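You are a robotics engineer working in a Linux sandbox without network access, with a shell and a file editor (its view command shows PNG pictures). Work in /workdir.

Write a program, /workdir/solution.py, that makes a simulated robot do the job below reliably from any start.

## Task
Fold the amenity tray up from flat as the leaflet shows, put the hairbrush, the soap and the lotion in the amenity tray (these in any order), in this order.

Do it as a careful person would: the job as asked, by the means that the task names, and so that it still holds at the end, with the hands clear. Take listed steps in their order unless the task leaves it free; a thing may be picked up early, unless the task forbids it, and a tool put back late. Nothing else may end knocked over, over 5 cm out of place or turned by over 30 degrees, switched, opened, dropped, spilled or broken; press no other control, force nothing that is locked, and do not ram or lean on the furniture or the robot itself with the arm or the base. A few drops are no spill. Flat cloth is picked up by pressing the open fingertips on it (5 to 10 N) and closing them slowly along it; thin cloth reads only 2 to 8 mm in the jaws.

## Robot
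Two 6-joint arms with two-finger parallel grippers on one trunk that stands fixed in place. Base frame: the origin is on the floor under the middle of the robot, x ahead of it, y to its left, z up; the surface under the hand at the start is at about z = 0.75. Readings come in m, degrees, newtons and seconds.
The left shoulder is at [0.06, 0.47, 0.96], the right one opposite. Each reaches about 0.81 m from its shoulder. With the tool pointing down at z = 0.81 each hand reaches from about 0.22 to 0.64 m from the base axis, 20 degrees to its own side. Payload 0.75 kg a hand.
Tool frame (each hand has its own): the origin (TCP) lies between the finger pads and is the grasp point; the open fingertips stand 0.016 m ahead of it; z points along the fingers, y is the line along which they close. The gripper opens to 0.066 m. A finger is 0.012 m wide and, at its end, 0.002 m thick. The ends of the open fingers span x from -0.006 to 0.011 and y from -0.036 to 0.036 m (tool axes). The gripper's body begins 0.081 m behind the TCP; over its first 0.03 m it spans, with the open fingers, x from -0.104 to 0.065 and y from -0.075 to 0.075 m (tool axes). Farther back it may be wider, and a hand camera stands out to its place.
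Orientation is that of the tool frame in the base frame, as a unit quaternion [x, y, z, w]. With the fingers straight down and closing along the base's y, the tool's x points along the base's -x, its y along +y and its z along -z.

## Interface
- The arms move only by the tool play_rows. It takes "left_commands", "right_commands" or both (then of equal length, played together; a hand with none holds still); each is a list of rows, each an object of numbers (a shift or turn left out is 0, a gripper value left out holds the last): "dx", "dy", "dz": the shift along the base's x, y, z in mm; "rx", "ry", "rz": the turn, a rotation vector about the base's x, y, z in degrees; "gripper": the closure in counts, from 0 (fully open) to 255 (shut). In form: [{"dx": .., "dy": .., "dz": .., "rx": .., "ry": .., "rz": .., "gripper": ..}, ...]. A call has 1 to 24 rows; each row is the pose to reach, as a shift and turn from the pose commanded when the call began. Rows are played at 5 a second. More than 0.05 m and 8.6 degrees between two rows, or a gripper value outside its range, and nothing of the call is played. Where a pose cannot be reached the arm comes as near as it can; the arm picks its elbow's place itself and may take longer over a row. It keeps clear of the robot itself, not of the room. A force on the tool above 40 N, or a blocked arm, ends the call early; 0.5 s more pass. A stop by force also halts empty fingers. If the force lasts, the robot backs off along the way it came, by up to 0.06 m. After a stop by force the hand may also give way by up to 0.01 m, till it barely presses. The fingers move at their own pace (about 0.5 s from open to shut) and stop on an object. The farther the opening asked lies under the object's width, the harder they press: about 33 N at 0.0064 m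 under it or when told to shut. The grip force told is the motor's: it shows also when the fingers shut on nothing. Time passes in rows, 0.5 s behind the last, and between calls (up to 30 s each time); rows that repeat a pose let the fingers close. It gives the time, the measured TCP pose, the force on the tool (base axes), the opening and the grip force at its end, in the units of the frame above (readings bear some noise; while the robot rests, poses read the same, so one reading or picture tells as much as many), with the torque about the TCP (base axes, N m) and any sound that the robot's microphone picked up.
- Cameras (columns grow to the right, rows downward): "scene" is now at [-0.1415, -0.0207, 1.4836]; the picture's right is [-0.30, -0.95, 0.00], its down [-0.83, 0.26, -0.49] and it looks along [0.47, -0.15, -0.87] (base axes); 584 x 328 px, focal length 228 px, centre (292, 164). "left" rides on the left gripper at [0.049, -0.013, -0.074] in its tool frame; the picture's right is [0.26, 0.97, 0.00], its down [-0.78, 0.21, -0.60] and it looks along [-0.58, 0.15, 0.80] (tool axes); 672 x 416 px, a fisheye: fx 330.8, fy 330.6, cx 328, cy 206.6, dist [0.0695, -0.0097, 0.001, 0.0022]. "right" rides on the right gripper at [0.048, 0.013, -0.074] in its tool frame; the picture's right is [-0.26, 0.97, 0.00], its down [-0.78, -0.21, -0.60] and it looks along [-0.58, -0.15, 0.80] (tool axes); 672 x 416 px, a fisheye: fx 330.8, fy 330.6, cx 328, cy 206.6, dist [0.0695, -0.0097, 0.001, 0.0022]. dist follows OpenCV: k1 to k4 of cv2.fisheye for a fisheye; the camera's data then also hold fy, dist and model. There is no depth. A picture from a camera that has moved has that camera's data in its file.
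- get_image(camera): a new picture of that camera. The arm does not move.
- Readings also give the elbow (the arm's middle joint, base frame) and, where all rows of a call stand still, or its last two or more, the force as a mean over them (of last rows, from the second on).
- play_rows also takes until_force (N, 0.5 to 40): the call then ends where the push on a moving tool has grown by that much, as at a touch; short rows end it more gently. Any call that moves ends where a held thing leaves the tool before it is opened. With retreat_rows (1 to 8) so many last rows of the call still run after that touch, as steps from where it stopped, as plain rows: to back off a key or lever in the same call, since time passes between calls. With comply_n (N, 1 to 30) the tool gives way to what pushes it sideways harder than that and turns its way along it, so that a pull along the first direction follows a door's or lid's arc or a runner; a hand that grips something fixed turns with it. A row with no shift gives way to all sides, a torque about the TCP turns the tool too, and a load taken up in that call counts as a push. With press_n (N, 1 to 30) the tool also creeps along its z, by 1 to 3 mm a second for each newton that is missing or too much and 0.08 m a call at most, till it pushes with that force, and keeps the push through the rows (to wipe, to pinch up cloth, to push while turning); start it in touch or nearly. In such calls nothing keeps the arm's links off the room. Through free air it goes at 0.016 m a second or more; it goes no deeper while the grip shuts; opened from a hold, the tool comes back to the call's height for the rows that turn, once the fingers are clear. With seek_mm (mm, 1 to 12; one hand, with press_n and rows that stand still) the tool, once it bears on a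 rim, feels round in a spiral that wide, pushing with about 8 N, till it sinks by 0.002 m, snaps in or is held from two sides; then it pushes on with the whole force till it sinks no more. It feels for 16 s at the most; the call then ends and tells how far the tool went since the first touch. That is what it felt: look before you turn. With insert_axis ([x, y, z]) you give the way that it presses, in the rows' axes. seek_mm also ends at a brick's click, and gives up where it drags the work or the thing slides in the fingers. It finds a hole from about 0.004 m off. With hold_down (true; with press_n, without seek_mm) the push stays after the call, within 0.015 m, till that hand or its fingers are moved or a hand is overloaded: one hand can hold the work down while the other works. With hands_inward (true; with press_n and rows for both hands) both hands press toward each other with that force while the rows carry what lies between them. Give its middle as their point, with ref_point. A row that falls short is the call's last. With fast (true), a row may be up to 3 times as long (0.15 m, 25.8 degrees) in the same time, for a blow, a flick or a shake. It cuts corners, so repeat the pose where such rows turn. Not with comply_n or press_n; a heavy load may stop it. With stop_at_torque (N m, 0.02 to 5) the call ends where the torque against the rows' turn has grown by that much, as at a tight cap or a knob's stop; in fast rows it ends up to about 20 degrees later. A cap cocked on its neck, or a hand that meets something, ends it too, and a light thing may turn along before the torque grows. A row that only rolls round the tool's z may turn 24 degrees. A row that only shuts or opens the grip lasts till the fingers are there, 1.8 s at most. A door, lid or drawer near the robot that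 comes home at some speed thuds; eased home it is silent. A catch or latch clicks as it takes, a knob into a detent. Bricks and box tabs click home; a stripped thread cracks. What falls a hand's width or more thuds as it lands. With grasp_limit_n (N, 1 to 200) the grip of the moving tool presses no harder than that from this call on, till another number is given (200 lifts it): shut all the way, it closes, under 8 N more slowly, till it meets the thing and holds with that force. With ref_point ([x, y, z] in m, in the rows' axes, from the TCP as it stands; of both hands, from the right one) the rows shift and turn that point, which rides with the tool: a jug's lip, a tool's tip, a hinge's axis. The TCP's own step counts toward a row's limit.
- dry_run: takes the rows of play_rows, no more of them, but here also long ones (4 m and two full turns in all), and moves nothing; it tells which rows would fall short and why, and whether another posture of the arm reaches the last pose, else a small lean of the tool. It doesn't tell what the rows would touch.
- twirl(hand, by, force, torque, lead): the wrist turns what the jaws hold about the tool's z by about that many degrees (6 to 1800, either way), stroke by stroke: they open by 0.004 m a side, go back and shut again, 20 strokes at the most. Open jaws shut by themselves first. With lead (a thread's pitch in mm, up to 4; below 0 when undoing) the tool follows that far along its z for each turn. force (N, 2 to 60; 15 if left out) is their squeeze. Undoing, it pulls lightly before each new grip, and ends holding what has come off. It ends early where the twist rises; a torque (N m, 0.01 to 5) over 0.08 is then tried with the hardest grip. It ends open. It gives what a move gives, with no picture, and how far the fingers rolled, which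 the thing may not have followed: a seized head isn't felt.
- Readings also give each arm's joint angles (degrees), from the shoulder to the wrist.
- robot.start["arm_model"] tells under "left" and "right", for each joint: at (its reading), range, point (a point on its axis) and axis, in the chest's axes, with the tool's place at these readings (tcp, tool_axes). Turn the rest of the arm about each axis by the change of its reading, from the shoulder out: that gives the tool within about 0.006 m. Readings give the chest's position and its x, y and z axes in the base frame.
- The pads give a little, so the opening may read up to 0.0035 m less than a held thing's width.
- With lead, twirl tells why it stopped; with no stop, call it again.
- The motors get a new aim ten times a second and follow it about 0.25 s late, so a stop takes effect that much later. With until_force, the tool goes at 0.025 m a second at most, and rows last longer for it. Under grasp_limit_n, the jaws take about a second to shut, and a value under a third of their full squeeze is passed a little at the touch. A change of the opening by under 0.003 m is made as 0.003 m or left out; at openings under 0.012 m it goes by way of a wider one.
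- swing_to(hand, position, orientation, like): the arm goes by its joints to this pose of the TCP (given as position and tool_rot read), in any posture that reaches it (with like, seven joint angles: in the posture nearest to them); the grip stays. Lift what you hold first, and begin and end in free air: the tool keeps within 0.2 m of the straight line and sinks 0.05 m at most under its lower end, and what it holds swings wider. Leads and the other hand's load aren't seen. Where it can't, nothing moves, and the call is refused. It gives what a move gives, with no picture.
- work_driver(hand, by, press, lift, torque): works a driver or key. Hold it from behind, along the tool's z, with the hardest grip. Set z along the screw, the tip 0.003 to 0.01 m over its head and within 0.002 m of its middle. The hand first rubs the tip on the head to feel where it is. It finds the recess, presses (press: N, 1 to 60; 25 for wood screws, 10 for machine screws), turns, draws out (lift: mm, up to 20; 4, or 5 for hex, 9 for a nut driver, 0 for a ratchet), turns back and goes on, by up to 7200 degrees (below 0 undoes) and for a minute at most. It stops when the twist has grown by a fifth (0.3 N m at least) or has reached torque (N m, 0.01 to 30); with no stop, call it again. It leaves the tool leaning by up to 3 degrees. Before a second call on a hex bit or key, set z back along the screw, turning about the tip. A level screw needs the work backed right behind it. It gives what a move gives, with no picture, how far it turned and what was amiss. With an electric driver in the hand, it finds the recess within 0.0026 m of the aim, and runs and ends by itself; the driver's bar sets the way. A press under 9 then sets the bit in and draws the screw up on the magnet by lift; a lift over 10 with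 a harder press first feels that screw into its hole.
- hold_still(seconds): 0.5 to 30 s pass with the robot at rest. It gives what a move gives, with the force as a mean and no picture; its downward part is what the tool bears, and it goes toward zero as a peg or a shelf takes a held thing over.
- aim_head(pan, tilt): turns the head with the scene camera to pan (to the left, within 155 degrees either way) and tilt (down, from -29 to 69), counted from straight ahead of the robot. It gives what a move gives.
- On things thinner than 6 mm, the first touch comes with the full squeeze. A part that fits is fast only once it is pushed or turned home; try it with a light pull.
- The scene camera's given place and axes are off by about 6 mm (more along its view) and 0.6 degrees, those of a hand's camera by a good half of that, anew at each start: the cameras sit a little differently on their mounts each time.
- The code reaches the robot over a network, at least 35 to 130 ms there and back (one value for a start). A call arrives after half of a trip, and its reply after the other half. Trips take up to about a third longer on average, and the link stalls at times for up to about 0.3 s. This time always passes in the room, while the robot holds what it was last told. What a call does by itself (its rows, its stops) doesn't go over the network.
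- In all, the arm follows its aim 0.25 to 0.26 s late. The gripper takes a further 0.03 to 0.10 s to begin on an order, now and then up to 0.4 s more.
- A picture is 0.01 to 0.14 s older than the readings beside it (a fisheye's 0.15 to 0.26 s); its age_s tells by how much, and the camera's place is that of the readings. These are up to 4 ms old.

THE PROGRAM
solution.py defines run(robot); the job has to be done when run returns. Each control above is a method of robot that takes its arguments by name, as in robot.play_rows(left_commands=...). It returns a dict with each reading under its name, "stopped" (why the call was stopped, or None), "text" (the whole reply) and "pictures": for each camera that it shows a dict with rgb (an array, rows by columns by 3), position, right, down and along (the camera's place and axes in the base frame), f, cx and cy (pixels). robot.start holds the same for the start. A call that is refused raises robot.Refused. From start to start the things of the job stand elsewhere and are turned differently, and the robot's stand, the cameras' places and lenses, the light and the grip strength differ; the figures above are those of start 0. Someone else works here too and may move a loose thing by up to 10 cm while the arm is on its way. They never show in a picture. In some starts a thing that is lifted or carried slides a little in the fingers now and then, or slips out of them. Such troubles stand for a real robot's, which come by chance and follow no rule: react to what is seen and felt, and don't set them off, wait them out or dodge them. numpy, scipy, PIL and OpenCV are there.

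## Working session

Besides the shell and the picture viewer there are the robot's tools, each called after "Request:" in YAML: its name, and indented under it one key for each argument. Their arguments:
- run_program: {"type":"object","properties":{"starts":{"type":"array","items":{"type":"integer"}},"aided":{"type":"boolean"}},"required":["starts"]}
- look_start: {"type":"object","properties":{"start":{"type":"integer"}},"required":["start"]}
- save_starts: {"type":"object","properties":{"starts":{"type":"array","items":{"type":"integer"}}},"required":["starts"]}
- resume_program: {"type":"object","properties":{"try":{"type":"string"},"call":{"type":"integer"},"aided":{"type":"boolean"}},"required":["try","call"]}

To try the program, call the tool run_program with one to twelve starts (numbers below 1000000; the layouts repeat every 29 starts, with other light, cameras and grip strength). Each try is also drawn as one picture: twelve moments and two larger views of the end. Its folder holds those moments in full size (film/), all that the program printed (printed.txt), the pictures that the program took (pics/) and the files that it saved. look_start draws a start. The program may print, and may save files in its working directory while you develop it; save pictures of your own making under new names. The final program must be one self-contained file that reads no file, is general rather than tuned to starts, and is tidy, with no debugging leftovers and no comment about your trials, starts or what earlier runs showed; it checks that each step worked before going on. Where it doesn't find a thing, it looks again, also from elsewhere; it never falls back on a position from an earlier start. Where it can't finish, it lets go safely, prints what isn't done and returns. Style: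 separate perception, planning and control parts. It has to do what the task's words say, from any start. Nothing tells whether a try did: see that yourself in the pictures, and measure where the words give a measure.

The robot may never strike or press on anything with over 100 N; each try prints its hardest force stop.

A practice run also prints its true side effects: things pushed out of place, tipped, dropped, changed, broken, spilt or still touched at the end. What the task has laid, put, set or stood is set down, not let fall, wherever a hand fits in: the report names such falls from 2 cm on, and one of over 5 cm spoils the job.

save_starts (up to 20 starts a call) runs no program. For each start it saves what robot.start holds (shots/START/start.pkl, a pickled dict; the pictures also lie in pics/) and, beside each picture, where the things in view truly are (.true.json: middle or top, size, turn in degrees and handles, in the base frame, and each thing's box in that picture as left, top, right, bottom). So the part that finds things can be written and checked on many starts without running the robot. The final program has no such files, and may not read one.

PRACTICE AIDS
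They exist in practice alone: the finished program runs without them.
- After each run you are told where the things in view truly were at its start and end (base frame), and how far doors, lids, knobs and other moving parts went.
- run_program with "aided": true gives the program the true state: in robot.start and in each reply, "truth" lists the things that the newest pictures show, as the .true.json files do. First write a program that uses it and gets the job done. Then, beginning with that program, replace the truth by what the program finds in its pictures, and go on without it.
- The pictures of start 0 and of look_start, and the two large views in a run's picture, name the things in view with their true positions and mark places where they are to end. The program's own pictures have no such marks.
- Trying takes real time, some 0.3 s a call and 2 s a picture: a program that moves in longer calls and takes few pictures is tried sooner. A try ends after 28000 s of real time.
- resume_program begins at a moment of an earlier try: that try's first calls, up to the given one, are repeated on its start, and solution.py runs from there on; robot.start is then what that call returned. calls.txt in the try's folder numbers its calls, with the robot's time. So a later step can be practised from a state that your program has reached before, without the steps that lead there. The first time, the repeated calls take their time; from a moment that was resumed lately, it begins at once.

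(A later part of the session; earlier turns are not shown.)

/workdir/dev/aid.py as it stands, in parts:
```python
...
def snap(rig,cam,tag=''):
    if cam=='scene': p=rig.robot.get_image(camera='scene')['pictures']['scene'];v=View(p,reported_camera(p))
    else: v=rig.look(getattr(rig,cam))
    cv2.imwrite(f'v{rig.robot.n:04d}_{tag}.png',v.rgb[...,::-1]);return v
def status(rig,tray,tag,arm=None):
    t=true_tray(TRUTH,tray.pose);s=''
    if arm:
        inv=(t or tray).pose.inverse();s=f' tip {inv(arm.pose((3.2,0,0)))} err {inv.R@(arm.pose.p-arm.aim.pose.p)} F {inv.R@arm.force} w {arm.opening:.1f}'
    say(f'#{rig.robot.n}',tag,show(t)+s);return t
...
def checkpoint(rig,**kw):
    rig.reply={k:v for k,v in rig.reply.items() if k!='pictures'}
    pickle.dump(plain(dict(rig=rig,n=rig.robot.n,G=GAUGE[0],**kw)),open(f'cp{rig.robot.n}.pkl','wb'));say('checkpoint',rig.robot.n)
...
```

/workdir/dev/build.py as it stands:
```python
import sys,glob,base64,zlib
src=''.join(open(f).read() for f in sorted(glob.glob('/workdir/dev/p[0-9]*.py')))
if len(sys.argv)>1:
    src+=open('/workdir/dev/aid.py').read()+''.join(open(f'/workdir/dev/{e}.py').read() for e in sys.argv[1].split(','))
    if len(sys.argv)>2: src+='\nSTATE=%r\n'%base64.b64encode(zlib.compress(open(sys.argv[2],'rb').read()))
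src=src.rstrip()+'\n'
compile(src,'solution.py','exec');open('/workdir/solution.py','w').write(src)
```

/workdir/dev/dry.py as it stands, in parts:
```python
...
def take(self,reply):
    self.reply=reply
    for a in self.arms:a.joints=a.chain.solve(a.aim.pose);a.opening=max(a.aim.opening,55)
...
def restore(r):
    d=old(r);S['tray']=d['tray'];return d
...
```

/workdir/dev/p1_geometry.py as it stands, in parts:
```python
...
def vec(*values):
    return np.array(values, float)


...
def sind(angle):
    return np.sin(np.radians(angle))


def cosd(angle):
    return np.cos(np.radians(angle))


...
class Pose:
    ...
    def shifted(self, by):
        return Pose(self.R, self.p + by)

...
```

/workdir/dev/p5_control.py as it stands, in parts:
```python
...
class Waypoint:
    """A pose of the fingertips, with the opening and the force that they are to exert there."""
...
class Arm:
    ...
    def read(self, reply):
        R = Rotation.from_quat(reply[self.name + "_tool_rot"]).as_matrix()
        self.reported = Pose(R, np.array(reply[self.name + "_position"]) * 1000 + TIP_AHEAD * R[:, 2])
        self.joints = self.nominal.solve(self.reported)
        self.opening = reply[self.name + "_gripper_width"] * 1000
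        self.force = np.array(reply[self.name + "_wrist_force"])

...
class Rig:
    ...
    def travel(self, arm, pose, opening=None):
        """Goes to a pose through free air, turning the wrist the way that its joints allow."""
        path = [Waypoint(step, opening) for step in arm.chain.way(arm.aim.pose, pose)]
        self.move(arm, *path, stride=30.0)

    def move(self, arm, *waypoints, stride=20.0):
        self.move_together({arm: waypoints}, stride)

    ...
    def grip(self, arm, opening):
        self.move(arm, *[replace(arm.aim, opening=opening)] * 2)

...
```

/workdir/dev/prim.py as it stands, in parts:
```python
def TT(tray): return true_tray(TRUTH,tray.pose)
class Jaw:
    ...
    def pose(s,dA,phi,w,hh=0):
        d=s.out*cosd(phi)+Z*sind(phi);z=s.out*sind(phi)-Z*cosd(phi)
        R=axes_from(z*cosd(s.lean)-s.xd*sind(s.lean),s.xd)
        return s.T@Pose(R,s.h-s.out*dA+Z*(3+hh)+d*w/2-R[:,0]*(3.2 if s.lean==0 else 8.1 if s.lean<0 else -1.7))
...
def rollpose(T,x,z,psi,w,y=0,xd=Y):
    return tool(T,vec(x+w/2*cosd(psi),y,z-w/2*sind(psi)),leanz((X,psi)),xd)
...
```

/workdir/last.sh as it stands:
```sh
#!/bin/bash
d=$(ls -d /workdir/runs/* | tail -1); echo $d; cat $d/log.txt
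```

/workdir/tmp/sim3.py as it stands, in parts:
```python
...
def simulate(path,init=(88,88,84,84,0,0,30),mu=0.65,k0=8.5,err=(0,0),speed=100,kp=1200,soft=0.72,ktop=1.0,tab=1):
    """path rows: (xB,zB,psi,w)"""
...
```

View /workdir/tmp/m.png

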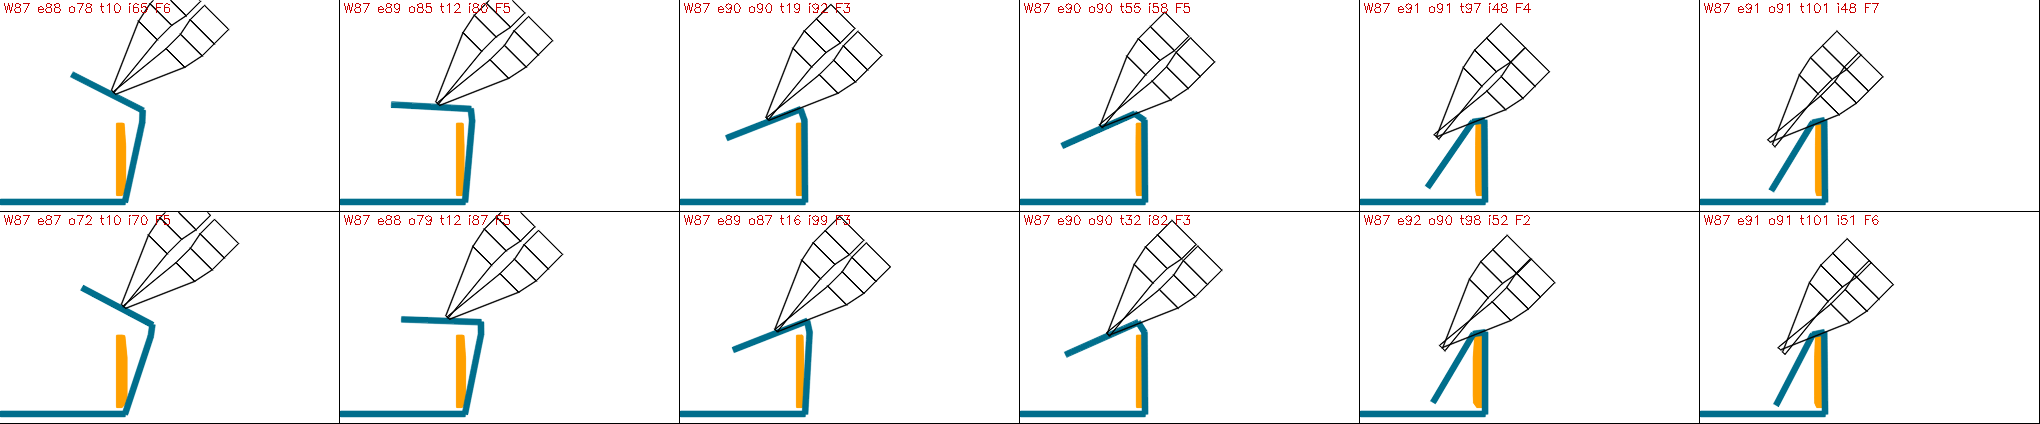

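```bash
cd /workdir; cat >> dev/prim.py <<'E'
def iron(rig,tray,secs=8):
    L=rig.left;T=TT(tray).pose
    rig.travel(L,rollpose(T,215,80,45,0),0)
    rig.move(L,rollpose(T,215,6,45,0),rollpose(T,185,6,45,0))
    for x,z,fx,fz in [(165,24,0,0),(154,37,-1,0),(140,59,-1,0),(122,70,-2,0),(102,68,-2,-1),(86,58,-3,-4),(77,49,-3,-10),(73,44,-5,-18),(70,38,-6,-24)]:
        rig.move(L,Waypoint(rollpose(T,x,z,45,0),0,T.R@vec(fx,0,fz)),stride=7)
        if x<110: status(rig,tray,str((x,z)),L)
    rig.take(rig.robot.hold_still(seconds=secs))
    rig.move(L,rollpose(T,72,45,45,0),rollpose(T,90,75,45,0),rollpose(T,115,100,45,0),stride=12);status(rig,tray,'off',L)
E
cat > dev/x26.py <<'E'
def experiment(robot):
    d=restore(robot);rig,tray=d['rig'],d['tray'];L,R=rig.left,rig.right
    snap(rig,'left');iron(rig,tray);checkpoint(rig,tray=tray);T=TT(tray).pose
    path=[(125,100,40,48),(112,60,40,48),(90,62,40,48),(64,64,38,46),(58,52,24,46),(60,40,15,42),(65,30,10,36),(73,21,6,28),(81,16,3,20),(86,13,0,14),(90,12,0,10),(90,12,0,6)]
    for k,r in enumerate(path):
        rig.move(L,Waypoint(rollpose(T,*r),r[3]),stride=7);status(rig,tray,str(r),L)
        if k in(7,): checkpoint(rig,tray=tray)
    snap(rig,'left');rig.grip(L,0);status(rig,tray,'shut',L);checkpoint(rig,tray=tray)
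    rig.move(L,Waypoint(L.aim.pose,0));rig.grip(L,40);status(rig,tray,'open',L);rig.move(L,L.aim.pose.shifted(Z*80));snap(rig,'left');status(rig,tray,'up',L);checkpoint(rig,tray=tray)
E
python3 dev/build.py prim,x26 runs/044_start22/cp286.pkl && python3 dev/dry.py
```

```text
dry ok
```

Request:
resume_program:
  try: "044_start22"
  call: 286
  aided: true

```text
start 22: the program ran to its end; ended at 685 s after 32 calls; force stops 0; side effects: amenity is still touched; picture: runs/046_start22/film.png
truly, at the start (base frame, m): amenity tray middle [0.337, 0.013, 0.751], turned 85.0 degrees; hairbrush middle [0.303, -0.313, 0.768], turned -116.0 degrees; amenity tray inside top [0.333, 0.013, 0.753], turned 85.0 degrees; soap middle [0.395, -0.314, 0.769], turned -116.0 degrees; lotion middle [0.355, -0.394, 0.795], turned -116.0 degrees; amenity tray front wall middle [0.42, 0.006, 0.751], turned to -0.0 degrees (shut 90.0, open 0.0); amenity tray back wall middle [0.255, 0.02, 0.751], turned to -0.0 degrees (shut 90.0, open 0.0); amenity tray right outer wall middle [0.347, 0.135, 0.751], turned to 0.0 degrees (shut 90.0, open 0.0); amenity tray left outer wall middle [0.328, -0.109, 0.751], turned to 0.0 degrees (shut 90.0, open 0.0); amenity tray right front ear middle [0.429, 0.127, 0.751], turned to 0.0 degrees (shut 90.0, open 0.0); amenity tray right wall top middle [0.349, 0.162, 0.751], turned to -0.0 degrees (shut 90.0, open 0.0); amenity tray left front ear middle [0.409, -0.114, 0.751], turned to -0.0 degrees (shut 90.0, open 0.0); amenity tray right back ear middle [0.266, 0.14, 0.751], turned to -0.0 degrees (shut 90.0, open 0.0); amenity tray left wall top middle [0.325, -0.136, 0.751], turned to -0.0 degrees (shut 90.0, open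 0.0); amenity tray left back ear middle [0.246, -0.101, 0.751], turned to 0.0 degrees (shut 90.0, open 0.0); toiletries board middle [0.346, -0.334, 0.754], turned -116.0 degrees
truly, at the end (base frame, m): amenity tray middle [0.405, 0.15, 0.751], turned -92.0 degrees; hairbrush middle [0.303, -0.313, 0.768], turned -116.0 degrees; amenity tray inside top [0.409, 0.15, 0.753], turned -92.0 degrees; soap middle [0.395, -0.314, 0.769], turned -116.0 degrees; lotion middle [0.355, -0.394, 0.795], turned -116.0 degrees; amenity tray left inner wall middle [0.408, 0.278, 0.812], turned to 67.8 degrees (shut 90.0, open 0.0); amenity tray right outer wall middle [0.401, 0.028, 0.752], turned to 0.2 degrees (shut 90.0, open 0.0); amenity tray front wall middle [0.346, 0.152, 0.776], turned to 91.8 degrees (shut 90.0, open 0.0); amenity tray left wall top middle [0.409, 0.286, 0.788], turned to 1.4 degrees (shut 90.0, open 0.0); amenity tray back wall middle [0.463, 0.149, 0.776], turned to 92.2 degrees (shut 90.0, open 0.0); amenity tray left back ear middle [0.44, 0.245, 0.773], turned to 88.1 degrees (shut 90.0, open 0.0); amenity tray left front ear middle [0.375, 0.247, 0.773], turned to 87.9 degrees (shut 90.0, open 0.0); amenity tray left outer wall middle [0.408, 0.266, 0.768], turned to 44.4 degrees (shut 90.0, open 0.0); amenity tray right front ear middle [0.328, 0.037, 0.775], turned to -34.4 degrees (shut 90.0, open 0.0); amenity tray right wall top middle [0.4, 0.001, 0.752], turned to 0.0 degrees (shut 90.0, open 0.0); amenity tray right back ear middle [0.478, 0.035, 0.775], turned to -45.1 degrees (shut 90.0, open 0.0)
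truly, parts that move: amenity tray front wall turns from 90 (shut) to 0 (open) degrees: -0 at the start, -0 to 92.7 on the way, 91.8 at the end; amenity tray back wall turns from 90 (shut) to 0 (open) degrees: -0 at the start, -0 to 92.2 on the way, 92.2 at the end; amenity tray right outer wall turns from 90 (shut) to 0 (open) degrees: 0 at the start, 0 to 0.2 on the way, 0.2 at the end; amenity tray left outer wall turns from 90 (shut) to 0 (open) degrees: 0 at the start, 0 to 80.1 on the way, 44.4 at the end; amenity tray right front ear turns from 90 (shut) to 0 (open) degrees: 0 at the start, -34.5 to 0 on the way, -34.4 at the end; amenity tray right wall top turns from 90 (shut) to 0 (open) degrees: -0 at the start, -0 to -0 on the way, 0 at the end; amenity tray left front ear turns from 90 (shut) to 0 (open) degrees: -0 at the start, -0 to 119.7 on the way, 87.9 at the end; amenity tray right back ear turns from 90 (shut) to 0 (open) degrees: -0 at the start, -45.1 to -0 on the way, -45.1 at the end
```

```bash
cd /workdir; ./last.sh | sed 's/ -(e[^)]*)//'
```

```text
/workdir/runs/046_start22
#294 (102, 68) [406.6 148.2 88.6] W 87,87 +(e 86,86 o 61,12,67) tip [105.2  -2.2  69.3] err [ 3.3 -2.1  1.3] F [2.5 2.5 4.4] w 0.0
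#295 (86, 58) [406.7 148.2 88.5] W 87,87 +(e 88,87 o 73,12,93) tip [87.7 -2.1 58.6] err [ 1.7 -2.2  0.7] F [2.1 1.8 3.3] w 0.0
#296 (77, 49) [406.6 148.1 88.6] W 87,87 +(e 93,93 o 63,11,110) tip [77.5 -1.9 51.2] err [ 0.5 -1.9  2.2] F [ 3.   4.4 14. ] w 0.0
#297 (73, 44) [406.7 148.1 88.5] W 93,92 +(e 120,116 o 73,10,110) tip [69.6 -1.9 47.3] err [-3.4 -2.   3.3] F [ 0.2  1.1 16.9] w 0.0
#298 (70, 38) [406.7 148.1 88.5] W 93,92 +(e 120,89 o 74,10,110) tip [67.5 -2.8 46.2] err [-2.5 -2.9  8.3] F [ 6.   5.4 28.4] w 0.0
#300 off [406.2 148.4 88.7] W 92,92 +(e 88,88 o 44,1,66) tip [114.9  -1.1  99.5] err [ 0.2 -0.3 -0.5] F [-0.3 -2.1 -2.1] w 0.0
checkpoint 300
#301 (125, 100, 40, 48) [406.2 148.4 88.7] W 92,92 +(e 88,88 o 44,1,66) tip [143.3   0.4  85.1] err [-0.   0.4  0.6] F [-1.  -0.6  0.1] w 47.6
#302 (112, 60, 40, 48) [406.1 148.5 88.8] W 92,92 +(e 88,88 o 38,1,66) tip [131.2   2.2  44.1] err [ 0.9  2.4 -0.4] F [0.2 2.8 1.7] w 47.6
#303 (90, 62, 40, 48) [406.1 148.4 88.8] W 92,92 +(e 88,88 o 46,1,66) tip [109.3   0.9  45.3] err [ 0.9  1.  -1.3] F [1.2 3.4 1. ] w 47.9
#304 (64, 64, 38, 46) [406.4 148.3 88.7] W 92,92 +(e 89,89 o 69,-4,65) tip [92.2 -0.4 49.1] err [10.  -0.6 -0.8] F [8.  5.5 1. ] w 48.7
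#305 (58, 52, 24, 46) [406.5 148.4 88.6] W 92,92 +(e 89,89 o 76,-2,70) tip [85.6 -0.9 44.6] err [ 6.6 -1.2  2. ] F [4.9 4.4 0.3] w 47.3
#306 (60, 40, 15, 42) [406.6 148.3 88.7] W 92,92 +(e 89,89 o 74,-1,87) tip [86.2 -1.2 35.6] err [ 5.8 -1.6  1.1] F [5.6 4.1 4.4] w 43.7
#307 (65, 30, 10, 36) [406.5 148.4 88.7] W 92,92 +(e 89,89 o 71,0,96) tip [89.4 -1.2 30.4] err [ 6.7 -1.7  3.5] F [6.9 4.9 9.3] w 41.2
#308 (73, 21, 6, 28) [406.5 148.4 88.7] W 92,92 +(e 89,89 o 70,4,103) tip [90.6 -1.5 23.4] err [ 3.6 -1.9  3.9] F [ 4.9  5.8 10.2] w 40.6
checkpoint 308
#309 (81, 16, 3, 20) [406.5 148.3 88.7] W 92,92 +(e 89,89 o 68,5,111) tip [93.4 -1.4 18.5] err [ 2.2 -1.8  3. ] F [4.7 3.5 6.2] w 39.8
#310 (86, 13, 0, 14) [406.5 148.4 88.7] W 92,92 +(e 89,89 o 67,6,115) tip [96.8 -1.6 16.5] err [ 3.7 -2.   3.5] F [4.7 5.4 8.6] w 39.8
#311 (90, 12, 0, 10) [406.5 148.4 88.7] W 92,92 +(e 89,89 o 67,6,115) tip [96.7 -1.5 16.4] err [ 1.6 -1.9  4.4] F [0.8 1.2 9.2] w 39.8
#312 (90, 12, 0, 6) [406.5 148.3 88.7] W 92,92 +(e 89,89 o 67,6,115) tip [96.7 -1.5 16.4] err [ 3.6 -1.9  4.4] F [5.6 6.9 9.4] w 39.8
#314 shut [406.5 148.3 88.7] W 92,92 +(e 89,89 o 67,6,115) tip [96.6 -1.4 16.4] err [ 3.5 -1.8  4.4] F [4.8 6.  8.4] w 39.8
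checkpoint 314
#316 open [406.5 148.3 88.7] W 92,92 +(e 89,89 o 67,1,68) tip [97.1 -1.5 16.4] err [ 3.9 -1.9  4.4] F [-0.1 -0.8 -0.7] w 40.0
#318 up [406.5 148.3 88.7] W 92,92 +(e 88,88 o 44,1,68) tip [95.  -0.1 91.3] err [ 1.9 -0.5 -0.7] F [ 0.3 -0.6 -2.7] w 39.8
checkpoint 318
```

```bash
cd /workdir
cat > tmp/s6.py <<'E'
exec(open('/workdir/tmp/sim3.py').read())
def c2b(x,z,psi,w): return (x-w/2*cosd(psi),z+w/2*sind(psi),psi,w)
A=[(200,7,45,0),(185,8,45,0),(169.3,24.3,45,0),(157,37,45,0),(143,59,45,0),(125,70,45,0),(105.2,69.3,45,0),(87.7,58.6,45,0),(77.5,51.2,45,0)]
B=[(200,7,45,0),(186.8,8.6,45,0)]+[c2b(*r) for r in [(165.4,23.8,45,0),(160.2,34.3,45,0),(146.7,50.7,45,0),(126.2,61.6,42,3),(112.5,64.5,38,13),(103.1,63.1,34,20),(99,56.6,30,26),(97.5,53.6,28,26),(96.6,47.9,26,26),(92.4,43,25,26),(91.2,37.2,23,26)]]
print('real A 1/7/54 . . . 61/12/67 73/12/93 63/11/110');print('real B 5/7/52 15/7/49 32/8/51 56/8/48 72/7/47 83/7/48 85/12/65 85/14/78 86/14/100 84/12/109 83/12/120')
for mu in(.35,.45,.55,.65):
  for P in (A,B):
    o=simulate(P,init=(87,87,85,82,0,1,31),mu=mu,kp=8000,tab=0);print(mu,' '.join('%.0f/%.0f/%.0f'%tuple(th[4:]) for th,_,_ in o[1:]))
E
python3 tmp/s6.py
```

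```text
real A 1/7/54 . . . 61/12/67 73/12/93 63/11/110
real B 5/7/52 15/7/49 32/8/51 56/8/48 72/7/47 83/7/48 85/12/65 85/14/78 86/14/100 84/12/109 83/12/120
0.35 7/6/49 15/9/57 37/7/49 55/6/46 66/9/60 77/13/86 88/16/94
0.35 7/7/51 15/7/49 32/8/51 51/9/57 69/8/53 79/8/53 82/11/67 83/12/75 83/15/91 83/19/98 83/21/107
0.45 6/6/49 15/9/58 38/7/47 56/5/44 66/9/58 78/13/86 89/16/93
0.45 7/7/52 15/7/48 32/8/51 52/9/57 69/8/53 79/8/53 82/11/67 83/12/75 83/15/91 88/21/95 83/24/104
0.55 6/6/50 14/9/58 39/6/46 57/5/43 67/9/57 79/13/85 89/16/93
0.55 6/7/53 15/7/48 32/8/50 52/9/56 69/8/52 79/8/53 82/11/67 83/12/75 83/15/91 89/21/95 84/28/100
0.65 5/6/51 14/10/59 39/6/44 58/5/42 68/9/57 79/13/85 90/16/93
0.65 5/7/54 15/7/48 32/8/51 52/9/56 69/8/53 79/8/53 82/11/67 83/12/75 83/15/91 89/21/95 85/33/96
```

```bash
cd /workdir; ls dev; wc -l dev/*.py; ls runs | tail -5
```

```text
aid.py
base0.py
build.py
cal0.py
dry.py
p1_geometry.py
p2_tray.py
p3_perception.py
p5_control.py
prim.py
x1.py
x10.py
x11.py
x12.py
x13.py
x14.py
x15.py
x16.py
x17.py
x18.py
x19.py
x2.py
x20.py
x21.py
x22.py
x23.py
x24.py
x25.py
x26.py
x3.py
x4.py
x5.py
x6.py
x7.py
x8.py
x9.py
  101 dev/aid.py
    9 dev/base0.py
    7 dev/build.py
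   57 dev/cal0.py
   27 dev/dry.py
  232 dev/p1_geometry.py
  104 dev/p2_tray.py
  222 dev/p3_perception.py
  148 dev/p5_control.py
  187 dev/prim.py
   10 dev/x1.py
    7 dev/x10.py
   14 dev/x11.py
   15 dev/x12.py
   12 dev/x13.py
    8 dev/x14.py
    7 dev/x15.py
   21 dev/x16.py
   16 dev/x17.py
    7 dev/x18.py
   10 dev/x19.py
   21 dev/x2.py
    7 dev/x20.py
    5 dev/x21.py
   22 dev/x22.py
   10 dev/x23.py
   11 dev/x24.py
    9 dev/x25.py
    9 dev/x26.py
   14 dev/x3.py
   15 dev/x4.py
   18 dev/x5.py
   26 dev/x6.py
   27 dev/x7.py
   25 dev/x8.py
   10 dev/x9.py
 1450 total
042_start22
043_start22
044_start22
045_start22
046_start22
```

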